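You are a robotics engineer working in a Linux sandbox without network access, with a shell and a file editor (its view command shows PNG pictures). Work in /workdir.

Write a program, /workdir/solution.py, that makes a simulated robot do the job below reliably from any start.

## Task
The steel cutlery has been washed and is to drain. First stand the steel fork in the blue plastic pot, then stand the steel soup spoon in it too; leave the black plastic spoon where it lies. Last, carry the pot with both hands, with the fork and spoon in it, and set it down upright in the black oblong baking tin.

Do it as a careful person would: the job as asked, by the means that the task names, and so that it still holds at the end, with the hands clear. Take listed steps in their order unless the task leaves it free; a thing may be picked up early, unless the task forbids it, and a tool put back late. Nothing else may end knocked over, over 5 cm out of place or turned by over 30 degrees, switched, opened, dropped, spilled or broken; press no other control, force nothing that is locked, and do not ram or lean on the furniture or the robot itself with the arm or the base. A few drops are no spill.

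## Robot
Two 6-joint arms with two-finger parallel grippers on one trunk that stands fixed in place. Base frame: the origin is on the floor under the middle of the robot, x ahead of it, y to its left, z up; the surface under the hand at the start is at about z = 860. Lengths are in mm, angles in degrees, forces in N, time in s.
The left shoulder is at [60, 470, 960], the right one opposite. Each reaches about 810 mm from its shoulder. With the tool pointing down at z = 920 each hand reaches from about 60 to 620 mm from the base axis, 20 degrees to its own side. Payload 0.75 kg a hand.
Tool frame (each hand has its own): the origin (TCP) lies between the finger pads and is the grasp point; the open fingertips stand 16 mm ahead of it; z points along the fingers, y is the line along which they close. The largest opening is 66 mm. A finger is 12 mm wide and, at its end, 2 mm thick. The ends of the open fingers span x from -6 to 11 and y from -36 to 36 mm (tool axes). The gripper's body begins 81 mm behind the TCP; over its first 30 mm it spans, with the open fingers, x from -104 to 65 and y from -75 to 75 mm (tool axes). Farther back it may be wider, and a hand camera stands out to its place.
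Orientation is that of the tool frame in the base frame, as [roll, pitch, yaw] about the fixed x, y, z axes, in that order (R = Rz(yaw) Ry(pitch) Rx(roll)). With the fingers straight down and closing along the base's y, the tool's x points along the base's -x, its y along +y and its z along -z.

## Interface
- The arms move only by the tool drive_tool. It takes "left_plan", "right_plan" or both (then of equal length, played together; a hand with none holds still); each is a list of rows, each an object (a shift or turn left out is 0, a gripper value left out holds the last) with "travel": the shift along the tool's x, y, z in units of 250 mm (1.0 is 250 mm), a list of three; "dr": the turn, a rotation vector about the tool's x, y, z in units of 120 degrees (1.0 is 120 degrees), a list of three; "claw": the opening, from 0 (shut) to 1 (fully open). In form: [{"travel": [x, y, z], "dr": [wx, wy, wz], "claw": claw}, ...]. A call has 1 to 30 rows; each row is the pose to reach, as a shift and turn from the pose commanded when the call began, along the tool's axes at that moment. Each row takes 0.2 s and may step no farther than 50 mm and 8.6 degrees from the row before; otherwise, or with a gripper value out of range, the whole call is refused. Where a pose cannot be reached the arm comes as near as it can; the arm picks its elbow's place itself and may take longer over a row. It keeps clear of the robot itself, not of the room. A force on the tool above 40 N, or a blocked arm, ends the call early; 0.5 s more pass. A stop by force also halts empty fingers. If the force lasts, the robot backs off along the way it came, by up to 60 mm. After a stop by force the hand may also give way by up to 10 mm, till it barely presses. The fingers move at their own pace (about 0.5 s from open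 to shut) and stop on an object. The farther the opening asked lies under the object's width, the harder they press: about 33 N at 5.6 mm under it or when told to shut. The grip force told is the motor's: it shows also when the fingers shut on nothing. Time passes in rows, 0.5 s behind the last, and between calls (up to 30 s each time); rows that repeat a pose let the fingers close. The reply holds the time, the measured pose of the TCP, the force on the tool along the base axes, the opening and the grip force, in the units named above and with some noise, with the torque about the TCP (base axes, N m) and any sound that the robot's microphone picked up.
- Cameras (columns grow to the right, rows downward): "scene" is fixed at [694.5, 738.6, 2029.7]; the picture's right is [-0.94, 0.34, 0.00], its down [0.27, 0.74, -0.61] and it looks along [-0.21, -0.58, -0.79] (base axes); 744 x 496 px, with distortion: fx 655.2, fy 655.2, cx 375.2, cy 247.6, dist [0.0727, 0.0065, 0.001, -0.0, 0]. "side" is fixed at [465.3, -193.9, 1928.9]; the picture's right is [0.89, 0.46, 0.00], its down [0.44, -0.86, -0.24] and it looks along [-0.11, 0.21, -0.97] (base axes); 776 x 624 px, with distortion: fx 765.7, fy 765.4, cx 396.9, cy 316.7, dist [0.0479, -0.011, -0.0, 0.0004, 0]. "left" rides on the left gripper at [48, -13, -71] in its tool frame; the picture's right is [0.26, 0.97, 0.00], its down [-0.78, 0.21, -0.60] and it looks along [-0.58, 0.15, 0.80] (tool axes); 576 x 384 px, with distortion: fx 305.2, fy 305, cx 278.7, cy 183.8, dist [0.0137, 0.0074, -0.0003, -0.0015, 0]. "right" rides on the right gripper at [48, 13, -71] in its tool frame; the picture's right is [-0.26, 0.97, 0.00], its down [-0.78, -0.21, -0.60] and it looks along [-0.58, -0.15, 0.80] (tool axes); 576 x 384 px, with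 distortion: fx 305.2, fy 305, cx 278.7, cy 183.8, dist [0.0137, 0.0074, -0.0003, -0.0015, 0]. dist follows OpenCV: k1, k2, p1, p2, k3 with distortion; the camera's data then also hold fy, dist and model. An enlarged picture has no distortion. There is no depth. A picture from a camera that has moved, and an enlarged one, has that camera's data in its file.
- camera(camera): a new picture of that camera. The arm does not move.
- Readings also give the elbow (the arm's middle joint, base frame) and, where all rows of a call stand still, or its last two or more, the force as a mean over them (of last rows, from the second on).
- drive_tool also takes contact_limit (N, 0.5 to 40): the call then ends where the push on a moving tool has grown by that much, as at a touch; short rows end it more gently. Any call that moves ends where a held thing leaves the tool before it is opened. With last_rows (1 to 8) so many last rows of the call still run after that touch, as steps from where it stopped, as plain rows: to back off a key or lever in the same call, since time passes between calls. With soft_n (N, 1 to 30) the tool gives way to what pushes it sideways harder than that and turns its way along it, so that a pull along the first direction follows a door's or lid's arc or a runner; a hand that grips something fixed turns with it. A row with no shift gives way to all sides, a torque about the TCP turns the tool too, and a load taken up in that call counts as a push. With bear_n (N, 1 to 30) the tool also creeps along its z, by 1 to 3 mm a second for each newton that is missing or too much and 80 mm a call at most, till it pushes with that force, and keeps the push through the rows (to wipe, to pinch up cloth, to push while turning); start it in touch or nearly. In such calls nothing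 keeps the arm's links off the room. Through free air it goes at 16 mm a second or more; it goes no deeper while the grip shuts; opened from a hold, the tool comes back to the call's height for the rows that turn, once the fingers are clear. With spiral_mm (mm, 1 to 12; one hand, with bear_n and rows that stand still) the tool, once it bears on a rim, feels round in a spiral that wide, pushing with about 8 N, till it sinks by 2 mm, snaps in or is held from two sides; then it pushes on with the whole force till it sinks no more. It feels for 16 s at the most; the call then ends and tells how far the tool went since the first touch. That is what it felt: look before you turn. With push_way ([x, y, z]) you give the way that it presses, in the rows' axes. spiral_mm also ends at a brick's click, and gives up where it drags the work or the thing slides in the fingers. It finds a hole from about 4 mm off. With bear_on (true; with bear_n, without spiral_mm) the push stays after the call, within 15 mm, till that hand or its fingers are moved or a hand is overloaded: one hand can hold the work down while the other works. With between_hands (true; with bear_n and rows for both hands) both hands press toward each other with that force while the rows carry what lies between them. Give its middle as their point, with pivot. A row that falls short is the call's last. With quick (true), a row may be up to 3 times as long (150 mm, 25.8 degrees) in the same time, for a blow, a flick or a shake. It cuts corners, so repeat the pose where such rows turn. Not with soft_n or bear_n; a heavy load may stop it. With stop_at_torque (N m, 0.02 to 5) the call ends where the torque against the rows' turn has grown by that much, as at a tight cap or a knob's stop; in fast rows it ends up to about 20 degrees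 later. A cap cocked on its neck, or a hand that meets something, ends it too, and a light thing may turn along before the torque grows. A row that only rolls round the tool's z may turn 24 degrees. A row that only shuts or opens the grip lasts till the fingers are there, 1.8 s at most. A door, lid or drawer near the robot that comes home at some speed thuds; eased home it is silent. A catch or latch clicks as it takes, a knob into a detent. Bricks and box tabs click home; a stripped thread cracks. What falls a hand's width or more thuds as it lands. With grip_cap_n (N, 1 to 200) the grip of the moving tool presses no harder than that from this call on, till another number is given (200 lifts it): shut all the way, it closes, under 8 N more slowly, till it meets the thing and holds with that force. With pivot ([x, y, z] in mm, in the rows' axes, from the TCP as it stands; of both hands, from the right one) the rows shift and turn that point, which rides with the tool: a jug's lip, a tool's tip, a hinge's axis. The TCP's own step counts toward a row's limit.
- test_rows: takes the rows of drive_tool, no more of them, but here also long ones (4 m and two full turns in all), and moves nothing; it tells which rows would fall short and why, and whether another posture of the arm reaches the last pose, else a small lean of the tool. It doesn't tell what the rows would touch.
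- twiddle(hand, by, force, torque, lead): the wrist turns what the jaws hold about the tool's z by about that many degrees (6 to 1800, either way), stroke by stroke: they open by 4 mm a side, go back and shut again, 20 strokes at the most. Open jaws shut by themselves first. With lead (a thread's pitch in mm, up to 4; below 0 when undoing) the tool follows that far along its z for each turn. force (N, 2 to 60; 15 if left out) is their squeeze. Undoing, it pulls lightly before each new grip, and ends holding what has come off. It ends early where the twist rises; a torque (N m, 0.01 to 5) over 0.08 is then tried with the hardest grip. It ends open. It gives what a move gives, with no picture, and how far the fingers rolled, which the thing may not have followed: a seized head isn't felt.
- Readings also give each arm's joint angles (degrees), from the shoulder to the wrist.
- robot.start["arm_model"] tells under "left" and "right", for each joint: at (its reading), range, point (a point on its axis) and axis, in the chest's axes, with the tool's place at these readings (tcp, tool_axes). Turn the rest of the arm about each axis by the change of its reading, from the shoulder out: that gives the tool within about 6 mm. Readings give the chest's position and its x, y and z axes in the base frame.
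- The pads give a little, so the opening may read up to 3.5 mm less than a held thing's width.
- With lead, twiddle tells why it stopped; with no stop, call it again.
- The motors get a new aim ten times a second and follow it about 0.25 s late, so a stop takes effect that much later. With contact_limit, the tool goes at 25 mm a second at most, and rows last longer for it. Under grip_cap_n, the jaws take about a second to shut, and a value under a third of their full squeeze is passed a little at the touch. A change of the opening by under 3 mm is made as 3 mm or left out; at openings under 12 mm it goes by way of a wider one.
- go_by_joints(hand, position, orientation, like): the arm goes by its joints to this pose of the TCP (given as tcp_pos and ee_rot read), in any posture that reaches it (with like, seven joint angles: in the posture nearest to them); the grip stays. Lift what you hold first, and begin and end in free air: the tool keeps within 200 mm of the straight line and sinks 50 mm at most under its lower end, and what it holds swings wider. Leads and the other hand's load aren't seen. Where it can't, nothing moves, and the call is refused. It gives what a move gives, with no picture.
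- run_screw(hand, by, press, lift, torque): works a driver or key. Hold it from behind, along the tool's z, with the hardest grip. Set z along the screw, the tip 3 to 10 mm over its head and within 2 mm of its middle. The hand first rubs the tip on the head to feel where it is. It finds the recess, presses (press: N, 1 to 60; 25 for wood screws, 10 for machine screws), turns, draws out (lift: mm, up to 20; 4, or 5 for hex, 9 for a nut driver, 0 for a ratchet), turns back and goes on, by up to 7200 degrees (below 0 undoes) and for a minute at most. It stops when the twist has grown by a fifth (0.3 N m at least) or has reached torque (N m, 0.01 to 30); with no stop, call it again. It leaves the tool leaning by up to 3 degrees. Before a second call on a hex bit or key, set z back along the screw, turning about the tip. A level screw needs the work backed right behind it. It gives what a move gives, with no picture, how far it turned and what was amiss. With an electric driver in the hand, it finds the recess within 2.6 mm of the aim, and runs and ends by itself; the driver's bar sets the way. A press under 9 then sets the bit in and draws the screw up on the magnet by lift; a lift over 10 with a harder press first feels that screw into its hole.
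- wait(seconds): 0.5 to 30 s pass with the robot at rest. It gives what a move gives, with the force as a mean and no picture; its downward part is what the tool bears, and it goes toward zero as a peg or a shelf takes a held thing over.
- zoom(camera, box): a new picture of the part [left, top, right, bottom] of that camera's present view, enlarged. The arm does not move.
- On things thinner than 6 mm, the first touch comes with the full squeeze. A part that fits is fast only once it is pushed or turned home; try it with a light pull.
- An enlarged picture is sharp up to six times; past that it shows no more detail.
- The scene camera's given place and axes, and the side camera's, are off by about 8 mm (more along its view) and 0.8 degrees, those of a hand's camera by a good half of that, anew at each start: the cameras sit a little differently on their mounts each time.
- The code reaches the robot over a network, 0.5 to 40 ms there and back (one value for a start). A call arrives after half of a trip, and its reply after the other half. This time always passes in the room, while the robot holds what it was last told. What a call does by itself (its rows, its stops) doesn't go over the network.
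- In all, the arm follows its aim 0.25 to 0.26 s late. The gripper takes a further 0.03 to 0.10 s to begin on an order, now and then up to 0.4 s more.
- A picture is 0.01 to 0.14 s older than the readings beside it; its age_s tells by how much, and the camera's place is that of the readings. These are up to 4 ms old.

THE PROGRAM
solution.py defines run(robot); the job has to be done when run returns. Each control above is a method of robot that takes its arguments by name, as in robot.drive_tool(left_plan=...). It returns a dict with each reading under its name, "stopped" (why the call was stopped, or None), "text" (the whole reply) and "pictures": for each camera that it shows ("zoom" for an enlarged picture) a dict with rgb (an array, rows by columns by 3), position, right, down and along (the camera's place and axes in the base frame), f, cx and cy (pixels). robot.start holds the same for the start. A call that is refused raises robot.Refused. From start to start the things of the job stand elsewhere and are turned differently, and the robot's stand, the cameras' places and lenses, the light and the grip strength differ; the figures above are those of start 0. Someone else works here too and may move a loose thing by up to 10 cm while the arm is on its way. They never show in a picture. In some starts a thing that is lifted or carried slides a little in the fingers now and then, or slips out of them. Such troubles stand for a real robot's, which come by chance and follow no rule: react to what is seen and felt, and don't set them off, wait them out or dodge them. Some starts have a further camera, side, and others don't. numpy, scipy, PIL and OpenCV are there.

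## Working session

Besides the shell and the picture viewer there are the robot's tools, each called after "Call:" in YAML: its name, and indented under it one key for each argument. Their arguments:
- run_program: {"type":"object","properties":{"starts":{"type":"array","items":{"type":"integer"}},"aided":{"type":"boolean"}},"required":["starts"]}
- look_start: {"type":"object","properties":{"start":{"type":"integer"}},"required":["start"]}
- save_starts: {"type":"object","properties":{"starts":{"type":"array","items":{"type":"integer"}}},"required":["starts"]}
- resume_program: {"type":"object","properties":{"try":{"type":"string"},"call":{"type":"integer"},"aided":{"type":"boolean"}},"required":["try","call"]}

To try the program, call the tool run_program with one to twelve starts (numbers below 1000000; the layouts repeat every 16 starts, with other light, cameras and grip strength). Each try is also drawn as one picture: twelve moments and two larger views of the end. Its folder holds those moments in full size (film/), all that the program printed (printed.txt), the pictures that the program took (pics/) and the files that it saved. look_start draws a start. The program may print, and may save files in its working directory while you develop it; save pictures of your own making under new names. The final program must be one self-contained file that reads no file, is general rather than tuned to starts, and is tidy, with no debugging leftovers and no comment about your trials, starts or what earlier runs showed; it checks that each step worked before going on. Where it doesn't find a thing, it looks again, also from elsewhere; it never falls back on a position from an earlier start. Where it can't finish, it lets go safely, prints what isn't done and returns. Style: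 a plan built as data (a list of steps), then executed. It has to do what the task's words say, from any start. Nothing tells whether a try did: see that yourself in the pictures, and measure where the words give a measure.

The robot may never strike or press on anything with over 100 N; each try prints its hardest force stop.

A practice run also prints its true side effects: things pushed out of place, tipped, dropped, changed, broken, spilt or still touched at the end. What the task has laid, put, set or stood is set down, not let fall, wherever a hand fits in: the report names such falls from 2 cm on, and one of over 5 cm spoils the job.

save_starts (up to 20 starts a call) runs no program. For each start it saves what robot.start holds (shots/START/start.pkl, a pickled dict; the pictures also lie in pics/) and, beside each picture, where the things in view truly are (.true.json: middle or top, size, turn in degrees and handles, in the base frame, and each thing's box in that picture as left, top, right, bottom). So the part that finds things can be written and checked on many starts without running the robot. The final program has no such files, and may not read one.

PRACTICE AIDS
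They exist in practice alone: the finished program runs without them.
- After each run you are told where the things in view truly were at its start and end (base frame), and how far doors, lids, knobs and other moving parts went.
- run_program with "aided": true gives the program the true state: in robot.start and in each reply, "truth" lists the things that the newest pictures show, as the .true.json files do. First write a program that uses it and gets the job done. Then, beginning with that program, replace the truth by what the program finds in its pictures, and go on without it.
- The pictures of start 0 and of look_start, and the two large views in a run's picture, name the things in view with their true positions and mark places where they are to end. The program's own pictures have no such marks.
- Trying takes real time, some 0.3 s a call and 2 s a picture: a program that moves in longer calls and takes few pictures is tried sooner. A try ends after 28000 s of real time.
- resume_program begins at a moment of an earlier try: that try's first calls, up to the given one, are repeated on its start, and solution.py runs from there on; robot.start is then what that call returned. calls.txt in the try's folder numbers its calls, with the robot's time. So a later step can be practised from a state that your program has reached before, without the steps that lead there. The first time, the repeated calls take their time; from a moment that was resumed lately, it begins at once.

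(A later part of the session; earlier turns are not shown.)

```bash
cd /workdir && sed -n 380,900p src/d_job.py
```

```text
    lean, seat = SEATS[count]
    axes = turn(0, 0, heading + 180.0) @ turn(0, 90.0 - lean, 0)
    places = ((-2.0, POT_HEIGHT + 22.0), (0.25 * seat - 2.0, POT_HEIGHT - 25.0), (seat, POT_FLOOR))
    tips = [pot.at + level(heading) * ahead + UP * height for ahead, height in places]
    return [Pose(tip - axes[:, 0] * PIECE_LENGTH, axes).then(in_hand.inverse()) for tip in tips]


def choose_heading(arm, in_hand, room):
    """The cost and heading of the best insertion.  The handles are to lean one way, clear of the hands."""
    wished = next(iter(room.standing.values()), 0.0)
    options, points = [], hand_points(PICK_GAP)
    for heading in range(-90, 91, 15):
        poses = insertion(in_hand, room.pot, heading, len(room.standing))
        cost = abs(wrapped(heading - wished)) / 25 + strain(arm, poses)
        if np.isfinite(cost):
            hand = poses[-1].place(points)
            clearance = min(replace(room, standing={}).clearance(hand).min(), hand[:, 2].min() - COUNTER_Z)
            options.append((cost + penalty(clearance, 16.0, 5.0) if clearance > 4.0 else np.inf, heading))
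    return cheapest(options)


def find_load(view, held):
    """The held piece's place in the hand; None if it has swung too far from the last known one to be sure of."""
    known = held.arm.pose.then(held.in_hand)
    fits = [fit_outline(view, held.arm.pose.then(held.moved(swing, slide)), piece_border(held.kind), any_edge,
                        (6, 0.5, 1, 2, 4, 0.8), (4, 2.5, 1.5), held.pinch)
            for swing, slide in product(range(-7, 43, 7), (0, -10, 10))]
    fit = max((fit for fit in fits if fit.good(0.25, 0.58)), default=None,
              key=lambda fit: fit.support + 0.15 * fit.contrast - norm(middle_of(fit.pose) - middle_of(known)) / 220)
    if fit and known.inverse().then(fit.pose).tilt < 19.0:
        return held.arm.pose.inverse().then(fit.pose)
    return None


def look_at_load(job):
    """A view from the hand that holds a piece, from which the piece's place in the fingers is renewed."""
    held, arm = job.held, job.held.arm
    check_grip(job)
    view = job.rig.look(arm.hand)
    in_hand = find_load(view, held)
    if not in_hand:
        held.swung = True
        raise Setback(f"the {held.kind} has swung in the fingers")
    held.in_hand = in_hand
    return view.without([arm.pose.then(held.in_hand).place(part) for part in PIECE_PARTS[held.kind]], 4)


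def pot_lookout(job, view, mouth, heading):
    """A pose near the one over the pot's mouth from which the camera sees the pot past the fingers."""
    arm = job.held.arm
    body = np.vstack([job.held.points(), hand_points(arm.gap)])
    marks = job.room.pot.place(np.vstack([ring(POT_RADIUS + 28.0, POT_HEIGHT, 48), POT_BODY[::4]]))
    options = []
    for dip, back, aside, up in product(range(0, 76, 15), range(0, 151, 50), range(-120, 121, 30), (25, 60)):
        shift = level(heading + 90.0) * aside - level(heading) * back + UP * up
        pose = Pose(mouth.at + shift, mouth.axes @ turn(0, -dip, 0))
        seen = sample(view.clear, view.project(arm.pose.then(pose.inverse()).place(marks))[None]).mean()
        if seen > 0.25:
            cost = norm(shift) / 800 + dip / 400 + strain(arm, [pose, pose.toward(mouth, 0.5), mouth]) / 20
            cost += penalty(middle_of(pose.then(job.held.in_hand))[0], FRONT_X, 90.0)
            options.append((cost - min(seen, 0.7), pose))
    for cost, pose in sorted(options, key=lambda option: option[0]):
        clearances = (job.room.clearance(points).min() for points in
                      (pose.place(body), swept([pose, pose.toward(mouth, 0.7)], body)))
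        if np.isfinite(cost) and all(gap > least for gap, least in zip(clearances, (25.0, 12.0))):
            return pose
    return mouth.shifted(40.0 * UP - 30.0 * level(heading))


def check_pot_is_at(job, view, pot):
    """Raise a Setback, with the hand drawn up and the pot found anew, unless the view shows the pot there."""
    if pot is None or pot_mismatch(view, pot) > 0.3:
        job.rig.rise(job.held.arm, LOOKOUT_Z + 20.0, step=12.0)
        survey(job, ("pot",))
        raise Setback("the pot is not under the hand")


def note_standing(job, kind, heading, doubtful=False):
    """Count a piece that has left the hand at the pot as standing in it, unless it is seen lying.
    Where there is doubt, or no new handle shows over the rim, it is sought from every viewpoint."""
    job.room.standing[kind], before = heading, job.rig.wide
    found = survey(job, ("pot",), glanced=[kind])
    shows = any(new_over_rim(before[camera], view, job.room.pot) > 220.0 for camera, view in job.rig.wide.items())
    if kind in found or ((doubtful or not shows) and kind in survey(job, ("pot",), sought=[kind])):
        del job.room.standing[kind]
        raise Setback(f"the {kind} lies beside the pot")


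def stand_in_pot(job, kind):
    rig, held, arm, count = job.rig, job.held, job.held.arm, len(job.room.standing)
    rig.grip([arm], 0.0)
    check_grip(job)
    head_z = arm.pose.then(held.in_hand).place([PIECE_LENGTH, 0, 0])[2]
    rig.rise(arm, max(CLEAR_Z, arm.pose.at[2] + COUNTER_Z + POT_HEIGHT + 30.0 - head_z))
    view = None if held.swung else look_at_load(job)
    heading = choose_heading(arm, held.in_hand, job.room)[1]
    if held.swung or heading is None:
        lay_down(job)
        raise Setback(f"this grip on the {kind} will not do")
    mouth = insertion(held.in_hand, job.room.pot, heading, count)[0]
    rig.travel(arm, pot_lookout(job, view, mouth, heading), job.room, [held.points()])
    view = look_at_load(job)
    pot = pot_near(view, job.room.pot)
    check_pot_is_at(job, view, pot)
    pot = upright_about(pot, POT_HEIGHT)
    for stage, step in ((0, 20.0), (1, 10.0)):
        for _ in range(3):
            rig.settle({arm: insertion(held.in_hand, pot, heading, count)[stage]}, step=step, within=4.0)
            view = look_at_load(job)
            pot = upright_about(pot_by_rim(view, pot) or pot, POT_HEIGHT)
            check_pot_is_at(job, view, pot)
            tip = arm.pose.then(held.in_hand).place([PIECE_LENGTH, 0, 0])
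            if norm((tip - pot.at)[:2]) < 20.0:
                break
    missing = arm.forward(arm.aim).at - arm.pose.at
    rig.move({arm: insertion(held.in_hand, pot, heading, count)[2].shifted(missing + 12.0 * UP)}, step=10.0)
    check_grip(job)
    rig.lower_to_touch([arm], 42.0)
    check_pot_is_at(job, look_at_load(job), pot)
    rig.grip([arm], PICK_GAP / FULL_GAP)
    job.held, job.room.standing[kind] = None, heading
    rig.move({arm: arm.forward(arm.aim).shifted(45.0 * UP - 40.0 * level(heading))}, step=12.0, claw=1.0)
    rig.move({arm: arm.forward(arm.aim).shifted(70.0 * UP)})
    note_standing(job, kind, heading)


# ---------------------------------------------------------------- carrying the pot

GRIP_HEIGHT = 85.0
GRIP_PITCH = 72.0
GRIP_REACH = 33.5          # how far from the pot's axis a hand's open fingertips meet its wall
SQUEEZE = 8.5              # ample for the pot's weight; much more would make it see-saw between the soft arms
LIFT = TIN_HEIGHT + 20.0
SLIDE_LIMIT = 10.0
STAND_OFF = 70.0
SPOT_RANGE = np.array([82.0, 54.0])            # how far from the tin's middle the pot may be set down


def cradle(pot, heading, back=0.0):
    """The tool pose in which both open fingertips touch the pot's wall, or stand so far back from it."""
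    axes = pointing(heading, GRIP_PITCH)
    return pot.then(Pose(UP * GRIP_HEIGHT - level(heading) * (GRIP_REACH + back) - axes @ FINGER_END, axes))


@dataclass
class Carry:
    """The pot pressed between the fingertips of the two hands."""
    headings: dict       # from where each hand presses, in the pot's axes
    aims: dict           # the tool poses aimed at, in the pot's axes
    stood: dict          # the standing pot as each hand's camera showed it
    tins: dict           # the tin as each fixed camera showed it
    origin: Pose         # where the pot was taken, by the fixed cameras
    pot: Pose            # where it is meant to be, by the fixed cameras
    offset: np.ndarray   # from a place by the fixed cameras to the same place by the arms' readings
    slid: float = 0.0    # how far the pot has slid down between the fingers
    above: float = 0.0   # how far it was last seen above where it is meant to be
    lifted: bool = False

    @property
    def across(self):
        """The way from the left hand to the right one."""
        left, right = self.headings.values()
        return self.pot.axes @ level(heading_of(level(left) - level(right)))

    @property
    def height(self):
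        return self.pot.at[2] - COUNTER_Z

    def goals(self):
        return {arm: self.pot.shifted(self.offset).then(aim) for arm, aim in self.aims.items()}

    def misses(self):
        return np.array([arm.pose.at - goal.at for arm, goal in self.goals().items()])

    def trim(self, arm, shift):
        self.aims[arm] = self.aims[arm].shifted(np.clip(shift, -7.0, 7.0) @ self.pot.axes)

    def squeeze(self):
        for arm in self.headings:
            arm.push = -arm.side * SQUEEZE * self.across

    def relax(self, share):
        """Let the aims follow the hands where the pot holds them apart, so that only the squeeze bears on it."""
        left, right = self.misses()
        for arm in self.headings:
            self.trim(arm, share / 2 * arm.side * (right - left) * [1, 1, 0])


def spots_in(tin):
    """Places in the tin with their costs: the nearer to its middle, the better."""
    grid = np.array(list(product(np.linspace(-1, 1, 9), np.linspace(-1, 1, 7))))
    return tin.place(np.pad(grid * SPOT_RANGE, ((0, 0), (0, 1)))) * [1, 1, 0] + UP * COUNTER_Z, norm(grid) ** 2


def spots_aside(job):
    """Places on the counter with their costs: the barer and the farther from the hindered place, the better."""
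    places = box_points((290, 430), (-180, 180), (COUNTER_Z, COUNTER_Z), pitch=20)
    rooms = [Overhead(view, WORK_AREA, 0.0, 2.0).room_at([places])[0] for view in job.rig.wide.values()]
    room, distance = np.max(rooms, 0), norm((places - job.hindered)[:, :2])
    costs = penalty(room, 110.0, 18.0) + penalty(distance, 210.0, 35.0) + (places[:, 1] / 150.0) ** 2
    return places, np.where(room > POT_RADIUS + 12.0, costs, np.inf)


def choose_spot(headings, pot, spots):
    """The cost and pose of the best of these spots that both arms reach with ease.
    The pot may be turned on the way, which lets the farther arm reach straighter."""
    places, own_costs = spots
    begin, options = on_counter(*pot.at[:2], pot.heading), []
    for twist in (-30.0, -15.0, 0.0, 15.0, 30.0):
        costs = own_costs + abs(twist) / 40
        for arm, heading in headings.items():
            tool = cradle(Pose(LIFT * UP), heading + twist)
            costs += overreach(arm.stretch(Pose(tool.at + places, tool.axes)))
        spot = Pose(places[costs.argmin()], turn(0, 0, twist))
        way = [begin.toward(spot, share).shifted(LIFT * UP) for share in np.linspace(0, 1, 6)] + [spot]
        cramps = (cramp(arm, [cradle(pose, heading) for pose in way] + [cradle(spot, heading, 40.0)])
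                  for arm, heading in headings.items())
        options.append((costs.min() + sum(cramps), spot))
    return cheapest(options)


def choose_headings(rig, pot, spots):
    """From where each hand is to come at the pot: as nearly opposite as the arms' reach allows."""
    options = []
    for left, right in product(range(-110, -39, 10), range(40, 111, 10)):
        headings = dict(zip(rig.arms.values(), (left, right)))
        cost = ((180 - right + left) / 36) ** 2 if 130 <= right - left <= 180 else np.inf
        for arm, heading in headings.items():
            back = cradle(pot, heading, STAND_OFF)
            cost += strain(arm, [back.shifted(110.0 * UP), back.shifted(55.0 * UP), back, cradle(pot, heading)])
        if np.isfinite(cost):
            options.append((cost + choose_spot(headings, pot, spots)[0], headings))
    headings = cheapest(options)[1]
    if not headings:
        raise Setback("the two hands cannot reach both the pot and its goal")
    return headings


def pot_in_cradle(rig, arm, back=0.0, slid=0.0):
    """The pot as a hand's camera shows it at the fingertips, or so far before them; or None."""
    view, expected = rig.look(arm.hand), arm.pose.then(cradle(Pose(np.zeros(3)), 0.0, back).inverse())
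    fits = [fit_outline(view, expected.shifted(UP * z), body_border(POT_BODY), pot_edge, (5, 5, 8, 8, 8, 0.01),
                        (12, 8, 5, 3, 2, 1.5), (0, 0, GRIP_HEIGHT)) for z in (-slid, -slid - 12.0)]
    return best_of(fits, seen=0.25, support=0.55)


def take_pot(job, _):
    rig = job.rig
    survey(job, ("pot", "tin"))
    headings = choose_headings(rig, job.room.pot, spots_in(job.room.tin) if job.hindered is None else spots_aside(job))
    pots = dict.fromkeys(headings, job.room.pot)
    for arm, heading in headings.items():
        rig.travel(arm, cradle(pots[arm], heading, STAND_OFF).shifted(110.0 * UP), job.room, claw=1.0)
    for back in (STAND_OFF, 30.0):
        check_pot_has_stayed(job)
        rig.settle({arm: cradle(pots[arm], heading, back) for arm, heading in headings.items()})
        for arm in headings:
            pot = pot_near(rig.look(arm.hand), pots[arm])
            if not pot:
                raise Setback(f"the pot is not before the {arm.hand} hand")
            pots[arm] = upright_about(pot, GRIP_HEIGHT)
    rig.settle({arm: cradle(pots[arm], heading, 10.0) for arm, heading in headings.items()}, step=8.0)
    stood = {arm: pot_in_cradle(rig, arm, 10.0) for arm in headings}
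    if not all(stood.values()):
        back_away(rig, headings)
        raise Setback("the pot is not between the hands")
    tins = {camera: find_tin(view.without([job.room.pot.place(POT_BODY)], 4)) for camera, view in rig.wide.items()}
    origin, middle = on_counter(*job.room.pot.at[:2]), np.mean([pot.at for pot in pots.values()], 0)
    aims = {arm: arm.forward(arm.aim).shifted(level(heading) * 8.0 - middle) for arm, heading in headings.items()}
    job.carry = carry = Carry(headings, aims, stood, tins, origin, origin, middle - origin.at)
    rig.move(carry.goals(), step=3.0)
    for _ in range(3):
        carry.relax(0.8)
        press_in_place(job)


def press_in_place(job):
    carry = job.carry
    carry.squeeze()
    for arm, goal in carry.goals().items():
        arm.aim = arm.line(goal, 10.0)[-1]             # not as a move, so that the friction stays taken up
    job.rig.move(carry.goals(), hold=2)


def back_away(rig, arms):
    for arm in arms:
        arm.aim, arm.push = arm.joints, np.zeros(3)
    for back, up in ((16.0, 0.0), (30.0, 20.0)):
        rig.move({arm: arm.forward(arm.aim).shifted(up * UP - back * level(heading_of(arm.pose.axes[:, 2])))
                  for arm in arms}, step=8.0, hold=0)


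def let_go_of_pot(job):
    carry, job.carry = job.carry, None
    job.pot_let_go, job.hindered = job.hindered is None, None
    job.room.pot = on_counter(*carry.pot.at[:2])
    job.room.standing = {kind: heading + carry.pot.heading for kind, heading in job.room.standing.items()}
    back_away(job.rig, carry.headings)


def steady_pot(job):
    """Look at the pot from both hands, and trim their aims so that it hangs upright where it is meant to."""
    carry = job.carry
    pots = {arm: pot for arm in carry.headings if (pot := pot_in_cradle(job.rig, arm, slid=carry.slid))}
    if not pots:
        left, right = carry.misses()
        if (left - right) @ carry.across < 7.0:
            return
        let_go_of_pot(job)
        raise Setback("the pot is no longer between the hands")
    carry.relax(0.6)
    tips = [pot.inverse().then(arm.pose).place(FINGER_END) for arm, pot in pots.items()]
    leans = [pot.axes[:, 2] - carry.pot.axes @ carry.stood[arm].axes[:, 2] for arm, pot in pots.items()]
    moves = [pot.place(UP * GRIP_HEIGHT) - carry.stood[arm].place(UP * GRIP_HEIGHT) for arm, pot in pots.items()]
    miss = carry.origin.at + np.mean(moves, 0) - carry.pot.at
    lean = np.mean(leans, 0) @ carry.across
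    carry.slid, carry.above = np.mean(tips, 0)[2] - GRIP_HEIGHT, miss[2]
    for arm in carry.headings:
        carry.trim(arm, 0.45 * arm.side * GRIP_REACH * lean * UP - 0.5 * miss)


def shift_pot(job, pose, step):
    """One short move with the pot, and a look.  A stop ends the squeeze, so that is taken up again at once."""
    carry = job.carry
    carry.pot = pose
    carry.squeeze()
    try:
        job.rig.move(carry.goals(), step=step, hold=0)
    except Setback:
        carry.pot = pose.shifted(carry.misses().mean(0))
        carry.relax(1.0)
        press_in_place(job)
        raise
    finally:
        steady_pot(job)


def move_pot(job, goal, stride, heedful=False):
    """Carry the pot straight to a pose.  If heedful, set it down should it slide while it is over the counter."""
    carry, begin = job.carry, job.carry.pot
    count = int(max(norm(goal.at - begin.at) / stride, abs(goal.heading - begin.heading) / 6.0)) + 1
    for share in np.linspace(0, 1, count + 1)[1:]:
        shift_pot(job, begin.toward(goal, share), stride / 4)
        beside_tin = Room(tin=job.room.tin).clearance(raised(carry.pot, 0.0).place(POT_BODY)).min() > 12.0
        if heedful and carry.slid > SLIDE_LIMIT and beside_tin:
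            set_pot_down(job)
            raise Setback("it slides between the fingers")


def raised(pot, height):
    return on_counter(*pot.at[:2], pot.heading, height)


def check_tin_has_stayed(job):
    """Raise a Setback, with its new place noted, if a fixed camera shows the tin elsewhere past the arms."""
    carry = job.carry
    for camera, before in carry.tins.items():
        view = job.rig.look(camera).without([carry.pot.place(POT_BODY)], 6)
        tin = before and (best_of([fit_tin(view, before, (8, 4, 3))], seen=0.25, support=0.82) or find_tin(view))
        if tin:
            twist = wrapped(2 * (tin.heading - before.heading)) / 2
            if norm(tin.at - before.at) < 12.0 and abs(twist) < 6.0:
                return
            job.room.tin = Pose(job.room.tin.at + tin.at - before.at, turn(0, 0, job.room.tin.heading + twist))
            carry.tins = {camera: tin}
            raise Setback("the tin has been moved")


def set_pot_down(job):
    """Lower the pot till it is seen not to follow any more, and let go."""
    carry = job.carry
    if carry.height > 20.0:
        move_pot(job, raised(carry.pot, 20.0), 12.0)
    while carry.height > -12.0:
        shift_pot(job, raised(carry.pot, carry.height - 4.0), 2.0)
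        if carry.height < 8.0 and carry.above > 5.0:
            break
    let_go_of_pot(job)


def put_pot_back(job):
    move_pot(job, raised(job.carry.pot, LIFT), 12.0)
    move_pot(job, raised(job.carry.origin, LIFT), 28.0)
    set_pot_down(job)


def take_up_friction(job):
    """Raise each hand's aim till the hand begins to follow, so that neither runs ahead and tips the pot."""
    carry = job.carry
    late = {arm: arm.pose.at[2] + 1.5 for arm in carry.headings}
    for _ in range(8):
        late = {arm: height for arm, height in late.items() if arm.pose.at[2] < height}
        if not late:
            break
        for arm in late:
            carry.trim(arm, 2.5 * UP)
        carry.squeeze()
        job.rig.move(carry.goals(), hold=0)


def lift_pot(job, _):
    carry = job.carry
    if carry.height < 1.0:
        take_up_friction(job)
    while carry.height < LIFT - 1.0:
        move_pot(job, raised(carry.pot, min(1.3 * carry.height + 7.0, LIFT)), 18.0, heedful=True)
    carry.lifted = True


def set_pot_aside(job, _):
    carry = job.carry
    spot = choose_spot(carry.headings, carry.pot, spots_aside(job))[1]
    lift_pot(job, _)
    move_pot(job, raised(spot or carry.origin, LIFT), 28.0, heedful=True)
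    set_pot_down(job)
    job.vain_grasps.clear()


def is_within(pot, tin, margin):
    return bool(np.all(np.abs(tin.inverse().place(pot.at)[:2]) < TIN_HALF - margin))


def carry_pot(job, _):
    """Carry the pot over the tin, unless it has got there before a setback, and lower it."""
    carry = job.carry
    if not is_within(carry.pot, job.room.tin, 58.0):
        spot = choose_spot(carry.headings, carry.pot, spots_in(job.room.tin))[1]
        if not spot:
            put_pot_back(job)
            raise Setback("the tin is out of reach with this hold on the pot")
        if carry.height < LIFT - 6.0:
            move_pot(job, raised(carry.pot, LIFT), 14.0)
        move_pot(job, raised(spot, LIFT), 28.0, heedful=True)
    for height in (TIN_HEIGHT + 5.0, 20.0):
        check_tin_has_stayed(job)
        if carry.height > height + 1.0:
            move_pot(job, raised(carry.pot, height), 12.0)
    check_tin_has_stayed(job)
    set_pot_down(job)


def look_over(job, _):
    found = survey(job, ("pot", "tin"))
    job.pot_in_tin = job.pot_let_go = is_within(found["pot"], found["tin"], 30.0)
    if not job.pot_in_tin:
        raise Setback("it stands elsewhere")


# ---------------------------------------------------------------- the plan

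def is_taken_up(job, kind):
    return kind in job.room.standing or bool(job.held and job.held.kind == kind)


@dataclass(frozen=True)
class Step:
    says: str
    act: Callable
    thing: str
    done: Callable
    tries: int = 14


PLAN = [
    Step("take the pot, which is in the way", take_pot, "pot", lambda job, _: job.hindered is None or job.carry, 8),
    Step("set the pot aside", set_pot_aside, "pot", lambda job, _: job.hindered is None, tries=6),
    Step("pick up the fork", pick_up, "fork", is_taken_up),
    Step("stand the fork in the pot", stand_in_pot, "fork", lambda job, kind: kind in job.room.standing),
    Step("pick up the spoon", pick_up, "spoon", is_taken_up),
    Step("stand the spoon in the pot", stand_in_pot, "spoon", lambda job, kind: kind in job.room.standing),
    Step("take the pot in both hands", take_pot, "pot", lambda job, _: job.pot_let_go or job.carry),
    Step("lift the pot", lift_pot, "pot", lambda job, _: job.pot_let_go or (job.carry and job.carry.lifted)),
    Step("set the pot down in the tin", carry_pot, "pot", lambda job, _: job.pot_let_go),
    Step("see the pot stand in the tin", look_over, "pot", lambda job, _: job.pot_in_tin, tries=6),
]


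def steps_left(job):
    return [step for step in PLAN if not step.done(job, step.thing)]


def attempt(job, says, act, *arguments):
    try:
        act(job, *arguments)
    except (Setback, job.rig.robot.Refused) as setback:
        print(f"Could not {says}: {setback}.")
        job.rig.fixed_cameras.reverse()


def run(robot):
    """Always go on with the first step whose result does not hold, so that what was lost is done again."""
    job, tries = Job(robot), Counter()
    while steps_left(job):
        step = steps_left(job)[0]
        tries[step] += 1
        if tries[step] > step.tries:
            break
        attempt(job, step.says, step.act, step.thing)
    undone = "; ".join(step.says for step in steps_left(job))
    if job.held:
        attempt(job, f"lay the {job.held.kind} down", lay_down)
    for says, act in (("put the pot back", put_pot_back), ("set the pot down", set_pot_down)):
        if job.carry:
            attempt(job, says, act)
    for arm in job.free_arms():
        attempt(job, f"take the {arm.hand} hand away", park, arm)
    print(f"Not done: {undone}." if undone else "The pot stands in the tin with the fork and the spoon in it.")
```

```bash
cd /workdir && cat src/b_vision.py
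```

```text
# ---------------------------------------------------------------- vision

class View:
    """A picture together with the geometry of its camera."""

    def __init__(self, picture):
        self.rgb = np.asarray(picture["rgb"], np.float32)
        self.eye = np.array(picture["position"], float)
        self.axes = np.array([picture["right"], picture["down"], picture["along"]], float)
        self.focal = np.array([picture["f"], picture.get("fy", picture["f"])], float)
        self.middle = np.array([picture["cx"], picture["cy"]], float)
        self.dist = np.array(picture.get("dist", np.zeros(5)), float)
        self.clear = np.ones(self.rgb.shape[:2], np.float32)
        self.logs = np.log(cv2.GaussianBlur(self.rgb, (0, 0), 0.7) + 10.0)

    def project(self, points):
        local = (np.asarray(points, float) - self.eye) @ self.axes.T
        flat = np.clip(local[..., :2] / np.maximum(local[..., 2:], 1.0), -4.0, 4.0)
        x, y = flat[..., 0], flat[..., 1]
        k1, k2, p1, p2, k3 = self.dist
        r2 = np.minimum(x * x + y * y, 2.0)
        gain = 1 + r2 * (k1 + r2 * (k2 + r2 * k3))
        bent = np.stack([x * gain + 2 * p1 * x * y + p2 * (r2 + 2 * x * x),
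                         y * gain + 2 * p2 * x * y + p1 * (r2 + 2 * y * y)], -1)
        return bent * self.focal + self.middle

    def at_height(self, pixel, z):
        """Where the ray of a pixel meets the level plane at z."""
        flat = cv2.undistortPoints(np.array([[(pixel - self.middle) / self.focal]]), np.eye(3), self.dist)
        ray = np.append(flat.ravel(), 1.0) @ self.axes
        return self.eye + ray * (z - self.eye[2]) / ray[2]

    def scale_at(self, point):
        """Pixels to a millimetre at this point."""
        return self.focal[0] / max((point - self.eye) @ self.axes[2], 30.0)

    def silhouette(self, points):
        mask = np.zeros(self.clear.shape, np.uint8)
        cv2.fillConvexPoly(mask, cv2.convexHull(np.round(self.project(points)).astype(np.int32)), 1)
        return mask

    def hide(self, points, margin):
        """Leave out of account what a convex body covers, and so many pixels round it."""
        size = 2 * int(margin) + 1
        self.clear[cv2.dilate(self.silhouette(points), np.ones((size, size), np.uint8)) > 0] = 0.0

    def without(self, bodies, margin):
        twin = copy(self)
        twin.clear = self.clear.copy()
        for points in bodies:
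            twin.hide(points, margin)
        return twin


def sample(image, pixels):
    pixels = np.asarray(pixels, np.float32)
    return cv2.remap(image, pixels[..., 0], pixels[..., 1], cv2.INTER_LINEAR)


def is_blue(rgb):
    red, green, blue = np.moveaxis(rgb, -1, 0)
    return (blue > 1.45 * red + 12) & (green > 0.3 * blue) & (blue > 0.95 * green) & (blue > 40)


def is_orange(rgb):
    red, green, blue = np.moveaxis(rgb, -1, 0)
    return (red > 70) & (green < 0.84 * red) & (green > 0.42 * red) & (blue < 0.88 * green)


# How much an edge looks like that of a thing, from the logarithms of the colours on its two sides.

def pot_edge(inside, outside):
    step = inside - outside
    bluer = (step[..., 2] - step[..., 0]) * (outside[..., 2] - outside[..., 0] < 0.45)
    brighter = step[..., 2] * (outside[..., 2] < 4.35) * (inside[..., 2] - inside[..., 0] > 0.7)
    return np.maximum(bluer, brighter).clip(0.0) * (inside[..., 2] > inside[..., 0] - 0.05)


def dark_edge(inside, outside):
    return np.clip(outside.max(-1) - inside.max(-1), 0.0, None) * (inside.max(-1) < 4.95)


def steel_edge(inside, outside):
    step = inside - outside
    paler = (step[..., 1] - step[..., 0]) * (outside[..., 0] > 4.2)
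    on_orange = outside[..., 0] - outside[..., 1] > 0.14
    return np.maximum(4.0 * paler, 0.4 * norm(step) * ~on_orange)


def any_edge(inside, outside):
    return 1.5 * norm(inside - outside)


def border_points(view, pose, corners, count):
    """Points spread along a closed outline, in the thing's axes, each with a second one a little on."""
    ends = np.roll(corners, -1, 0)
    lengths = np.sqrt(norm(view.project(pose.place(ends)) - view.project(pose.place(corners)))
                      * norm(ends - corners))
    reached = np.cumsum(lengths)
    marks = (np.arange(count) + 0.5) / count * reached[-1]
    edge = np.searchsorted(reached, marks)
    along = (ends - corners)[edge]
    points = ends[edge] - along * ((reached[edge] - marks) / lengths[edge])[:, None]
    return points, points + along / norm(along)[:, None] * 0.1


def body_border(body, count=160):
    def border(view, pose):
        return border_points(view, pose, body[ConvexHull(view.project(pose.place(body))).vertices], count)
    return border


def piece_border(kind):
    def border(view, pose):
        corners = OUTLINES[kind]
        if (view.eye - pose.at) @ pose.axes[:, 2] > 0:
            corners = corners[::-1]
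        return border_points(view, pose, corners, 220)
    return border


def edge_profiles(view, pose, border, edge, reach):
    """The strength of the edge at each pixel step across a thing's border."""
    points, onward = border(view, pose)
    pixels = view.project(pose.place(points))
    along = view.project(pose.place(onward)) - pixels
    outward = along[:, ::-1] * [1, -1] / (norm(along)[:, None] + 1e-9)
    steps = np.arange(-reach - 2, reach + 3)
    lines = pixels[:, None] + steps[:, None] * outward[:, None]
    colours, clear = sample(view.logs, lines), sample(view.clear, lines) > 0.99
    strength = edge(colours[:, :-4], colours[:, 4:]) + edge(colours[:, 1:-3], colours[:, 3:-1])
    clear = clear[:, :-4] & clear[:, 4:]
    return points, pixels, outward, strength * clear, clear[:, reach]


@dataclass
class Fit:
    pose: Pose
    points: np.ndarray   # along the border, in the thing's axes
    clear: np.ndarray    # whether each is in clear view
    edges: np.ndarray    # how strong an edge the picture has there; 0 for none

    @property
    def seen(self):
        return self.clear.sum() / max(len(self.clear), 1)

    @property
    def support(self):
        return np.count_nonzero(self.edges[self.clear]) / max(self.clear.sum(), 1)

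    @property
    def contrast(self):
        return self.edges[self.clear].clip(0.0, 2.5).sum() / max(self.clear.sum(), 1)

    def part(self, chosen):
        return Fit(self.pose, self.points[chosen], self.clear[chosen], self.edges[chosen])

    def good(self, seen=0.35, support=0.6):
        return self.seen >= seen and self.support >= support


def best_of(fits, **least):
    """The pose of the best supported fit that is good, or None."""
    fit = max((fit for fit in fits if fit.good(**least)), key=lambda fit: fit.support ** 3 * fit.seen, default=None)
    return fit and fit.pose


def fit_outline(view, guess, border, edge, spread, reaches, pivot=(0.0, 0.0, 0.0)):
    """Fit a thing's border to the edges in a picture.

    spread: how far it may be from the guess, along and about its own axes at the pivot.
    reaches: how far to seek the edges in each round, in mm.
    """
    spread, pivot = np.array(spread, float), np.array(pivot, float)

    def posed(change):
        swing = turn(*change[3:] * spread[3:])
        return guess.then(Pose(pivot + change[:3] * spread[:3] - swing @ pivot, swing))

    change = np.zeros(6)
    scale = view.scale_at(guess.place(pivot))
    for reach_mm in reaches:
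        reach = max(int(round(reach_mm * scale)), 3)
        points, pixels, outward, strength, clear = edge_profiles(view, posed(change), border, edge, reach)
        steps = np.arange(-reach, reach + 1)
        best = np.argmax(strength / (1 + (steps / reach) ** 2), 1)
        edges = strength[np.arange(len(best)), best]
        found = edges > 0.3
        if found.sum() < 12:
            return Fit(guess, points, clear, 0.0 * edges)
        weights = strength[found] ** 2 * (np.abs(np.arange(len(steps)) - best[found, None]) <= 1)
        targets = pixels[found] + outward[found] * (weights @ steps / weights.sum(1))[:, None]

        def misses(change):
            gaps = view.project(posed(change).place(points[found])) - targets
            return (gaps * outward[found]).sum(1)

        def costs(change, slack=max(reach / 4, 1.0)):
            miss = misses(change) / slack
            return np.append(0.8 * np.sign(miss) * np.sqrt(np.log1p(miss * miss)), change)

        change = least_squares(costs, change, max_nfev=15).x
    met = found.copy()
    met[found] = np.abs(misses(change)) < max(1.6, 0.9 * scale)
    return Fit(posed(change), points, clear, edges * met)


class Overhead:
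    """What a view shows of a level plane, as a map with x down its rows and y along its columns."""

    def __init__(self, view, area, height, pitch):
        self.corner, self.pitch, self.height = np.array(area[::2]), pitch, height
        x, y = np.meshgrid(np.arange(*area[:2], pitch), np.arange(*area[2:], pitch), indexing="ij")
        pixels = view.project(np.stack([x, y, np.full_like(x, COUNTER_Z + height)], -1))
        self.rgb = sample(cv2.GaussianBlur(view.rgb, (0, 0), 0.7), pixels)
        self.clear = (sample(view.clear, pixels) > 0.99) & ~is_blue(self.rgb)

    def classes(self):
        """Maps of what is steel and of what is black: 1 where it is, -1 where it isn't, 0 where unknown."""
        logs = np.log(self.rgb + 8.0)
        tones = np.dstack([logs[..., 1] - logs[..., 0], logs[..., 1]])
        bare = counter = is_orange(self.rgb) & self.clear
        if counter.sum() < 100:
            return np.zeros(bare.shape, np.float32), np.zeros(bare.shape, np.float32)
        for width in (25.0, 12.0, 8.0):
            weight = bare.astype(np.float32)[..., None]
            total = cv2.GaussianBlur(np.dstack([tones * weight, weight]), (0, 0), width / self.pitch)
            usual = (total[..., :2] + 1e-3 * np.median(tones[counter], 0)) / (total[..., 2:] + 1e-3)
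            paler, brighter = np.moveaxis(tones - usual, -1, 0)
            bare = counter & (paler < 0.04)
        dark = np.clip((-0.62 - brighter) / 0.25, 0.0, 1.0)
        steel = np.clip((paler - 0.03) / 0.05, 0.0, 1.0) * (1 - dark)
        return tuple(((2 * share - 1) * self.clear).astype(np.float32) for share in (steel, dark))

    def room_at(self, points):
        """How far the bare counter reaches round each point."""
        bare = (is_orange(self.rgb) & (np.maximum(*self.classes()) < 0)).astype(np.uint8)
        room = cv2.distanceTransform(cv2.morphologyEx(bare, cv2.MORPH_CLOSE, np.ones((3, 3))), cv2.DIST_L2, 3)
        return self.pitch * sample(room, (np.array(points)[..., :2] - self.corner)[..., ::-1] / self.pitch)

    def search(self, evidence, outline, band, headings, keep=3):
        """The best places of a flat outline: evidence in a band within it and none in a band around."""
        middle = (outline.max(0) + outline.min(0)) / 2
        half = int((norm(outline - middle).max() + band) / self.pitch) + 2
        shape = [cv2.getOptimalDFTSize(size + half + 1) for size in np.maximum(evidence.shape, half)]
        spectrum = rfft2(evidence, shape)
        best = np.full(evidence.shape, -1.0, np.float32)
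        best_heading = np.zeros(evidence.shape, np.float32)
        for heading in headings:
            corners = ((outline - middle) @ turn(0, 0, heading).T)[:, 1::-1] / self.pitch + half
            inside = np.zeros((2 * half + 1,) * 2, np.uint8)
            cv2.fillPoly(inside, [np.round(corners * 16).astype(np.int32)], 1, shift=4)
            within, around = (part * (cv2.distanceTransform(part, cv2.DIST_L2, 3) * self.pitch < band)
                              for part in (inside, 1 - inside))
            kernel = (within / within.sum() - around / around.sum()).astype(np.float32) / 2
            score = irfft2(spectrum * rfft2(kernel[::-1, ::-1], shape), shape)
            score = score[half:half + best.shape[0], half:half + best.shape[1]]
            best_heading[score > best] = heading
            best = np.maximum(best, score)
        places = []
        for _ in range(keep):
            cell = np.unravel_index(best.argmax(), best.shape)
            centre = on_counter(*self.corner + np.array(cell) * self.pitch, best_heading[cell], self.height)
            places.append((float(best[cell]), centre.then(Pose(-middle * [1, 1, 0]))))
            cv2.circle(best, (int(cell[1]), int(cell[0])), int(45 / self.pitch), -1.0, -1)
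        return places


def area_round(point, half):
    return point[0] - half, point[0] + half, point[1] - half, point[1] + half


def middle_of(piece):
    return piece.place([PIECE_LENGTH / 2, 0, 0])


def reversed_piece(piece):
    return piece.then(Pose(np.array([PIECE_LENGTH, 0.0, 0.0]), turn(0, 0, 180)))


def spot_pot(view, area=WORK_AREA):
    """Roughly where the pot stands: the blue patch over the counter that is nearest to its size."""
    mask = cv2.morphologyEx((is_blue(view.rgb) * view.clear).astype(np.uint8), cv2.MORPH_CLOSE,
                            np.ones((7, 7), np.uint8))
    count, _, stats, centres = cv2.connectedComponentsWithStats(mask)
    places = []
    for size, centre in zip(stats[1:, cv2.CC_STAT_AREA], centres[1:]):
        x, y, _ = view.at_height(centre, COUNTER_Z + 0.58 * POT_HEIGHT)
        if size > 80 and area[0] < x < area[1] and area[2] < y < area[3]:
            pot = on_counter(x, y)
            share = size / max((view.silhouette(pot.place(POT_BODY)) * view.clear).sum(), 1)
            places.append((min(share, 1 / share), pot))
    share, pot = max(places, key=lambda place: place[0], default=(0.0, None))
    return pot if share > 0.3 else None


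def fit_pot(view, guess, spread=(30, 30, 0.3, 0.1, 0.1, 0.01), reaches=(20, 12, 6, 3, 2)):
    return fit_outline(view, guess, body_border(POT_BODY), pot_edge, spread, reaches, (0, 0, POT_HEIGHT / 2))


def find_pot(view):
    guess = spot_pot(view)
    return guess and best_of([fit_pot(view, guess)], seen=0.4, support=0.55)


def pot_near(view, guess):
    """The pot as a hand camera shows it near a guess, though the fingers hide much of it; or None."""
    worth = (2.0 * is_blue(view.rgb) - 1.0) * view.clear
    for pitch in (14.0, 5.0):
        guess = max((guess.shifted([pitch * x, pitch * y, 0.0]) for x, y in product(range(-3, 4), repeat=2)),
                    key=lambda pot: worth[view.silhouette(pot.place(POT_BODY)) > 0].sum() - norm(pot.at - guess.at))
    fits = [fit_pot(view, guess.shifted(UP * z), (12, 12, 10, 3, 3, 0.01), (9, 5, 3, 2, 1.5)) for z in (0, -10, 10)]
    return best_of(fits, seen=0.15, support=0.6)


def pot_by_rim(view, guess):
    """The pot from a short arc of its rim, as a hand sees it from just over its mouth; or None."""
    fits = [fit_pot(view, guess.shifted([x, y, 0.0]), (10, 10, 4, 1, 1, 0.01), (14, 8, 4, 2))
            for x, y in ((0, 0), *product((-12, 12), repeat=2))]
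    pots = [fit.pose for fit in fits if fit.good(0.06, 0.85)]
    return min(pots, key=lambda pot: norm(pot.at - guess.at), default=None)


def pot_mismatch(view, pot):
    """The share of the pixels in and just around a pot's expected outline that gainsay it."""
    inner, outer, near = (view.silhouette(pot.place(POT_BODY * [scale, scale, 1.0])) * view.clear > 0
                          for scale in (0.72, 1.28, 2.0))
    warm = view.rgb[..., 0] > view.rgb[..., 2] + 25
    wrong = (inner & warm).sum() + (near & ~outer & is_blue(view.rgb)).sum()
    return wrong / (inner.sum() + 400.0)


def new_over_rim(before, after, pot):
    """The area that has changed between two views of a fixed camera, where handles stand out of the pot."""
    crown = after.silhouette(pot.place(np.vstack([ring(POT_RADIUS, POT_HEIGHT), ring(85.0, 180.0)])))
    changed = (np.abs(after.logs - before.logs).max(-1) > 0.25).astype(np.uint8)
    changed = cv2.morphologyEx(changed, cv2.MORPH_OPEN, np.ones((2, 2), np.uint8))
    return (changed * crown * before.clear * after.clear).sum() / after.scale_at(pot.place(UP * POT_HEIGHT)) ** 2


def grounded(view, pose, height=0.0):
    """A fitted pose brought back to the counter, from which a camera's error along its view has taken it."""
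    x, y, _ = view.at_height(view.project(pose.at), COUNTER_Z + height)
    return on_counter(x, y, pose.heading, height)


def fit_tin(view, guess, reaches=(14, 8, 4, 3)):
    fit = fit_outline(view, guess, body_border(TIN_BODY, 240), dark_edge, (20, 20, 4, 0.5, 0.5, 6), reaches)
    return replace(fit, pose=grounded(view, fit.pose))


def find_tin(view):
    """The tin, by its black rim on the counter."""
    overhead = Overhead(view, (WORK_AREA[0], WORK_AREA[1] + 80, *WORK_AREA[2:]), 0.7 * TIN_HEIGHT, 3.0)
    bright = overhead.rgb.max(-1)
    counter = is_orange(overhead.rgb) & (bright > 0.6 * np.percentile(bright, 80))
    evidence = np.where(counter, -1.0, bright < 0.45 * np.percentile(bright, 80)) * overhead.clear
    places = overhead.search(evidence.astype(np.float32), rounded_box(TIN_HALF, 25.0, 0.0), 14.0, range(0, 180, 3))
    fits = [fit_tin(view, on_counter(tin.at[0] + x, tin.at[1] + y, tin.heading)) for score, tin in places
            for x, y in product((0, -18, 18), repeat=2) if score > max(0.2, 0.7 * places[0][0])]
    fit = max((fit for fit in fits if fit.good(0.35, 0.7)), key=lambda fit: fit.contrast, default=None)
    return fit and fit.pose


def piece_places(view, kind, area, pitch=1.5):
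    """The places that look most like this piece of steel cutlery, best first."""
    overhead = Overhead(view, area, PIECE_TOP, pitch)
    places = overhead.search(overhead.classes()[0], OUTLINES[kind], 9.0, range(0, 360, 3), keep=5)
    return [piece for score, piece in places if score > 0.25]


def fit_piece(view, kind, guess, spread=(15, 15, 6, 2, 2, 8), reaches=(8, 4, 2, 1.5, 1.5), pivot=(60, 0, 0)):
    return fit_outline(view, guess, piece_border(kind), steel_edge, spread, reaches, pivot)


def is_steel(view, piece):
    """Whether a piece's handle is too bright, against the counter beside it, to be of black plastic."""
    pixels = view.project(piece.place([np.linspace([8, y, 0], [110, y, 0], 30) for y in (0, -15, 15)]))
    clear = (sample(view.clear, pixels) > 0.99).all(0)
    middle, *sides = sample(view.logs, pixels)[:, clear, :2].mean(-1)
    return clear.sum() >= 8 and np.median(middle - np.mean(sides, 0)) > -0.68


def recognise(view, kind, guess, rivals):
    """Fit a piece near the guess, either way round; None unless it plainly is this piece and none of its rivals."""
    def fitted(name):
        fits = [fit_piece(view, name, pose.then(Pose(np.array([x, 0.0, 0.0]))))
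                for pose, x in product((guess, reversed_piece(guess)), (0.0, -10.0, 10.0))]
        return max(fits, key=lambda fit: fit.support)

    fit = fitted(kind)
    handle, end = (fit.part(fit.points[:, 0] < length) for length in (NECK, 3.0))
    plain = fit.good(0.5, 0.77) and handle.good(0.5, 0.9) and (end.seen < 0.5 or end.support > 0.5)
    if plain and is_steel(view, fit.pose) and all(fitted(rival).support < fit.support - 0.04 for rival in rivals):
        return fit.pose
    return None


def clutter_beside(view, piece):
    """Points of other things that lie beside a piece's handle, in the piece's axes."""
    overhead = Overhead(view, area_round(piece.place([50, 0, 0]), 90.0), PIECE_TOP, 1.5)
    covered = cv2.morphologyEx((np.maximum(*overhead.classes()) > 0).astype(np.uint8), cv2.MORPH_OPEN,
                               np.ones((3, 3), np.uint8))
    points = overhead.corner + np.argwhere(covered) * overhead.pitch
    points = (points - piece.at[:2]) @ turn(0, 0, piece.heading)[:2, :2]
    return points[np.abs(points[:, 1]) > 12.0]


def fit_fingers(view, tool, gap):
    """Where the tool is by the look of its fingertips."""
    def border(view, pose):
        parts = [body_border(finger_body(side, gap)[:8], 240)(view, pose) for side in (-1, 1)]
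        points, onward = (np.vstack(part) for part in zip(*parts))
        return points[points[:, 2] > -10], onward[points[:, 2] > -10]

    fits = [fit_outline(view, tool.then(Pose(np.array([x, 0.0, z]))), border, dark_edge, (6, 4, 7, 0.3, 0.3, 0.4),
                        (8, 4, 2, 1, 1), (0, 0, FINGERTIP)) for x, z in ((0, 0), *product((-4, 4), (-7, 7)))]
    return max(fits, key=lambda fit: fit.support)
```

```bash
cd /workdir && cat src/z_dev.py; cat mkres.sh; cat tmp/mkh.py; cat tmp/b.py; cat tmp/cs.py; cat tr.sh; ls runs | tail -40
```

```text
# ================================================================ DEV ONLY
import pickle as _pickle, traceback as _tb, sys as _sys
np.set_printoptions(precision=1, suppress=True, linewidth=200)
_real_run = run
_N = [0]
_LOG = open('trace.txt', 'w')
_print = print
def print(*a, **k):
    k.pop('file', None); _print(*a, file=_LOG, flush=True, **k)
    t = ' '.join(str(x) for x in a)
    if t.startswith(('Could not', 'Not done', 'The pot stands', 'STOP', 'SOUND', 'RESULT', 'Traceback')): _print(f'[{_N[0]}]', t[:1500] if t.startswith('Trace') else t[:230])
def _fmt(v):
    if isinstance(v, Pose): return f"<{v.at} h{v.heading:.0f} t{v.tilt:.1f}>"
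    if isinstance(v, Fit): return f"Fit({_fmt(v.pose)} seen {v.seen:.2f} sup {v.support:.2f})"
    if isinstance(v, Grasp): return f"Grasp({v.arm.hand} s{v.along} a{v.pitch})"
    if isinstance(v, Arm): return v.hand
    if isinstance(v, dict): return '{' + ', '.join(f"{_fmt(k)}: {_fmt(x)}" for k, x in v.items()) + '}'
    if isinstance(v, (tuple, list)): return '(' + ', '.join(_fmt(x) for x in v) + ')'
    if isinstance(v, float): return f"{v:.2f}"
    return str(v)[:60]
def _trace(name):
    f = globals()[name]
    def g(*a, **k):
        r = f(*a, **k)
        extra = ''
        if name == 'best_of':
            extra = _sys._getframe(1).f_code.co_name + ' ' + ' '.join(f"{x.seen:.2f}/{x.support:.2f}" for x in a[0])
        print(f"   [{_N[0]}] {name} {extra} {[x for x in a if isinstance(x, str)]} -> {_fmt(r)}")
        return r
    globals()[name] = g
for _n in ('best_of', 'recognise', 'survey', 'choose_grasp', 'choose_headings', 'pot_mismatch', 'pot_lookout', 'pot_by_rim', 'find_pot', 'new_over_rim'): _trace(_n)
_send = Rig.send
def _send2(self, rows, *a):
    try: _send(self, rows, *a)
    finally:
        f = _sys._getframe(2)
        names = []
        while f and f.f_code.co_name != 'attempt': names.append(f.f_code.co_name); f = f.f_back
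        for arm in rows[0]:
            r = self.robot.last; aim = arm.forward(arm.aim)
            print(f"[{_N[0]}] t={r['time']} {'<'.join(names[:3])} {arm.hand[0]} n={len(rows)} p={arm.pose.at} d={arm.pose.at - aim.at} dR={turn_of(arm.pose.axes @ aim.axes.T)} F={r[arm.hand + '_contact_force']} gap={arm.gap} g={r[arm.hand + '_gripper_force']}" + (' ' + str(r.get('sound')) if r.get('sound') else ''))
Rig.send = _send2
_steady = steady_pot
def steady_pot(job):
    c = job.carry; before = {a: p.at.copy() for a, p in c.aims.items()}
    _steady(job)
    print(f"   [{_N[0]}] steady meant={c.pot.at} h{c.pot.heading:.0f} force {c.above:.1f} slid {c.slid:.1f} trims", [(p.at - before[a]) @ c.pot.axes.T for a, p in c.aims.items()])
_attempt = attempt
def attempt(job, says, act, *a):
    print('==', says); _attempt(job, says, act, *a)
class _Proxy:
    def __init__(s, robot): s.r = robot; s.start = robot.start; s.Refused = robot.Refused; s.log = []; s.last = robot.start; s.truth = {}
    def __getattr__(s, name):
        def call(**k):
            _N[0] += 1
            try: r = getattr(s.r, name)(**k)
            except s.Refused as e:
                s.log.append((name, k, str(e))); raise
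            s.log.append((name, k, r)); s.last = r
            if r.get('stopped'): print('STOP', r['text'][:400].replace('\n', ' | '))
            if 'heard' in r['text'] or 'sound' in r['text']: print('SOUND', [l for l in r['text'].split('\n') if 'heard' in l or 'sound' in l])
            if name in ('camera', 'zoom'):
                for t in r.get('truth') or []:
                    if t['name'] not in ('fork', 'soup spoon', 'salad spoon', 'cutlery pot', 'pie tin'): continue
                    v = (t.get('centre'), t.get('yaw'), t.get('tilt'))
                    if s.truth.get(t['name']) != v:
                        s.truth[t['name']] = v; print(f"      TRUTH [{_N[0]}] {t['name']} {v} {t.get('foot_top_z')}")
            return r
        return call
def run(robot):
    p = _Proxy(robot)
    try: _real_run(p)
    except Exception: print(_tb.format_exc())
    if getattr(robot, 'replay', False) is not True:
        import io
        def slim(r):
            if not isinstance(r, dict) or not r.get('pictures'): return r
            return {**r, 'pictures': {c: {**q, 'rgb': cv2.imencode('.png', np.asarray(q['rgb']))[1] if False else None} for c, q in r['pictures'].items()}}
        _pickle.dump((slim(p.start), [(n, k, slim(r)) for n, k, r in p.log]), open('log.pkl', 'wb'))
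#!/bin/bash
# mkres.sh RUN : dev build that begins with both pieces standing
./build.sh >/dev/null
python3 - "$1" "${2:-{\"fork\": 0, \"spoon\": 0\}}" <<'P' >> solution.py
import pickle,sys,json
start,log=pickle.load(open(f'runs/{sys.argv[1]}/log.pkl','rb'))
print('_MODEL =',repr(json.loads(json.dumps(start['arm_model'],default=lambda o:o.tolist()))))
print('_CAMS =',list(start['pictures'])); print("_STANDING =",sys.argv[2])
print(open('tmp/resume_tail.py').read())
P
python3 -m py_compile solution.py
"""mkh.py RUN n body.py : solution.py with helpers for experiments from call n of RUN on"""
import sys,pickle,json
start,log=pickle.load(open(f'runs/{sys.argv[1]}/log.pkl','rb')); n=int(sys.argv[2])
print(''.join(open(f'src/{x}.py').read() for x in ('a_head','b_vision','c_arm','d_job')))
print('_MODEL =',repr(json.loads(json.dumps(start['arm_model'],default=lambda o:o.tolist()))))
print('CALLS =',repr({i+1:(c,k) for i,(c,k,r) in enumerate(log) if n<=i<n+60 and c=='drive_tool'}))
print('''
import time
np.set_printoptions(precision=1,suppress=True,linewidth=200)
class H:
    def __init__(s,robot):
        s.robot=robot; r=dict(robot.wait(seconds=0.5)); r['arm_model']=_MODEL
        r['chest position']=robot.start.get('chest position') or r['chest position']
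        s.arms=[Arm(h,r) for h in HANDS]; s.r=r
    def pot(s,cam='left'):
        r=s.robot.camera(camera=cam); t=[t for t in r.get('truth') or [] if t['name']=='cutlery pot']
        return (t[0]['centre'],t[0]['yaw'],t[0]['tilt']) if t else None
    def call(s,tag,**k):
        r=s.r=s.robot.drive_tool(**k)
        for a in s.arms: a.read(r)
        print(tag,r['time'],*[a.pose.at for a in s.arms],*[a.force for a in s.arms],r['stopped'] or '',s.pot())
    def replay(s,a,b):
        for n in range(a,b+1):
            if n in CALLS: s.call(f'#{n}',**CALLS[n][1])
    def steps(s,tag,steps,rows=2,**kw):
        s.call(tag,**{a.hand+'_plan':[{'travel':(st.at/250*(i+1)/rows).tolist(),'dr':(turn_of(st.axes)/120*(i+1)/rows).tolist(),**kw} for i in range(rows)] for a,st in zip(s.arms,steps)})
    def push(s,f):
        across=(s.arms[1].pose.at-s.arms[0].pose.at)*[1,1,0]; across/=norm(across); st=[]
        for a in s.arms:
            at=a.forward(a.joints).at
            lev=np.array([a.forward(a.joints+d).at-at for d in np.eye(6)*0.1])/np.radians(100.)
            st.append(a.forward(a.joints).inverse().then(a.forward(a.joints+lev@(-a.side*f*across)/STIFFNESS)))
        s.steps(f'push{f}',st)
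    def shift(s,l,r=None,rows=2,**kw):
        r=l if r is None else r
        s.steps(f'shift{l}{r}',[Pose(np.array(v,float)@a.pose.axes) for a,v in zip(s.arms,(l,r))],rows,**kw)
def run(robot):
    h=H(robot)
''')
print(''.join('    '+l for l in open(sys.argv[3])))
h.push(5)
h.replay(232,239)
h.pot('right')
"""carry summary"""
import re,sys,numpy as np
for run in sys.argv[1:]:
    print('#',run); o=''; on=False
    for l in open(f'/workdir/runs/{run}/trace.txt'):
        m=re.match(r'\[(\d+)\] t=\S+ (\S+) ([lr]) n=\d+ p=\[(.*?)\] d=\[(.*?)\] dR.* F=\[(.*?)\] gap=(\S+) g=(\S+)',l)
        if m and re.search('^move<take_pot|take_up_fr|shift_pot|set_pot_down|grip<back',m[2]):
            on=True; F=np.array(m[6].split(','),float); d=np.array(m[5].split(),float)
            if m[3]=='l':
                if o: print(o)
                o=f"{m[1]} {m[2].split('<')[1][:9]}"
            o+=f" | {m[3]} z{float(m[4].split()[2]):.0f} d{np.round(d).astype(int)} F{np.linalg.norm(F):.0f} g{m[8]}"
        elif m: on=False
        t=re.search(r'TRUTH \[\d+\] cutlery pot \(\[(.*?)\], \S+ (\d+)\) \[(\d+)',l)
        if t and on: o=re.sub(r' POT.*','',o)+f" POT {t[1].replace('.0','')} t{t[2]} foot{t[3]}"
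        s=re.search(r'steady meant=\[(.*?)\] (h\S+ force \S+ slid \S+)',l)
        if s: o+=f" meant z{float(s[1].split()[2]):.0f} {s[2]}"
        if l.startswith(('Could','STOP')): print(o); o=''; print(l[:150].rstrip())
    print(o)
#!/bin/bash
# tr.sh run from to : the trace between two call numbers
python3 - "$@" <<'P'
import sys,re
run,a,b=sys.argv[1],int(sys.argv[2]),int(sys.argv[3]); skip=sys.argv[4] if len(sys.argv)>4 else 'lower_to_touch|hover'; n=0
for l in open(f'/workdir/runs/{run}/trace.txt'):
    m=re.search(r'\[(\d+)\] ',l[:22])
    if m: n=int(m.group(1))
    if a<=n<=b and not re.search(skip,l): print(re.sub(r' dR=\[.*?\]','',re.sub(r' +',' ',l.rstrip()))[:190])
P
018_start7
019_start19
019_start21
019_start24
019_start7
020_start24
021_start24
022_start7
023_start19
023_start23
023_start24
023_start3
023_start40
023_start7
024_start7
025_start7
026_start7
027_start12
027_start23
027_start3
027_start40
028_start3
029_start33
029_start35
029_start37
029_start38
029_start41
029_start42
029_start45
029_start46
029_start47
029_start48
029_start50
029_start52
030_start42
031_start42
032_start42
033_start42
034_start48
035_start48
```

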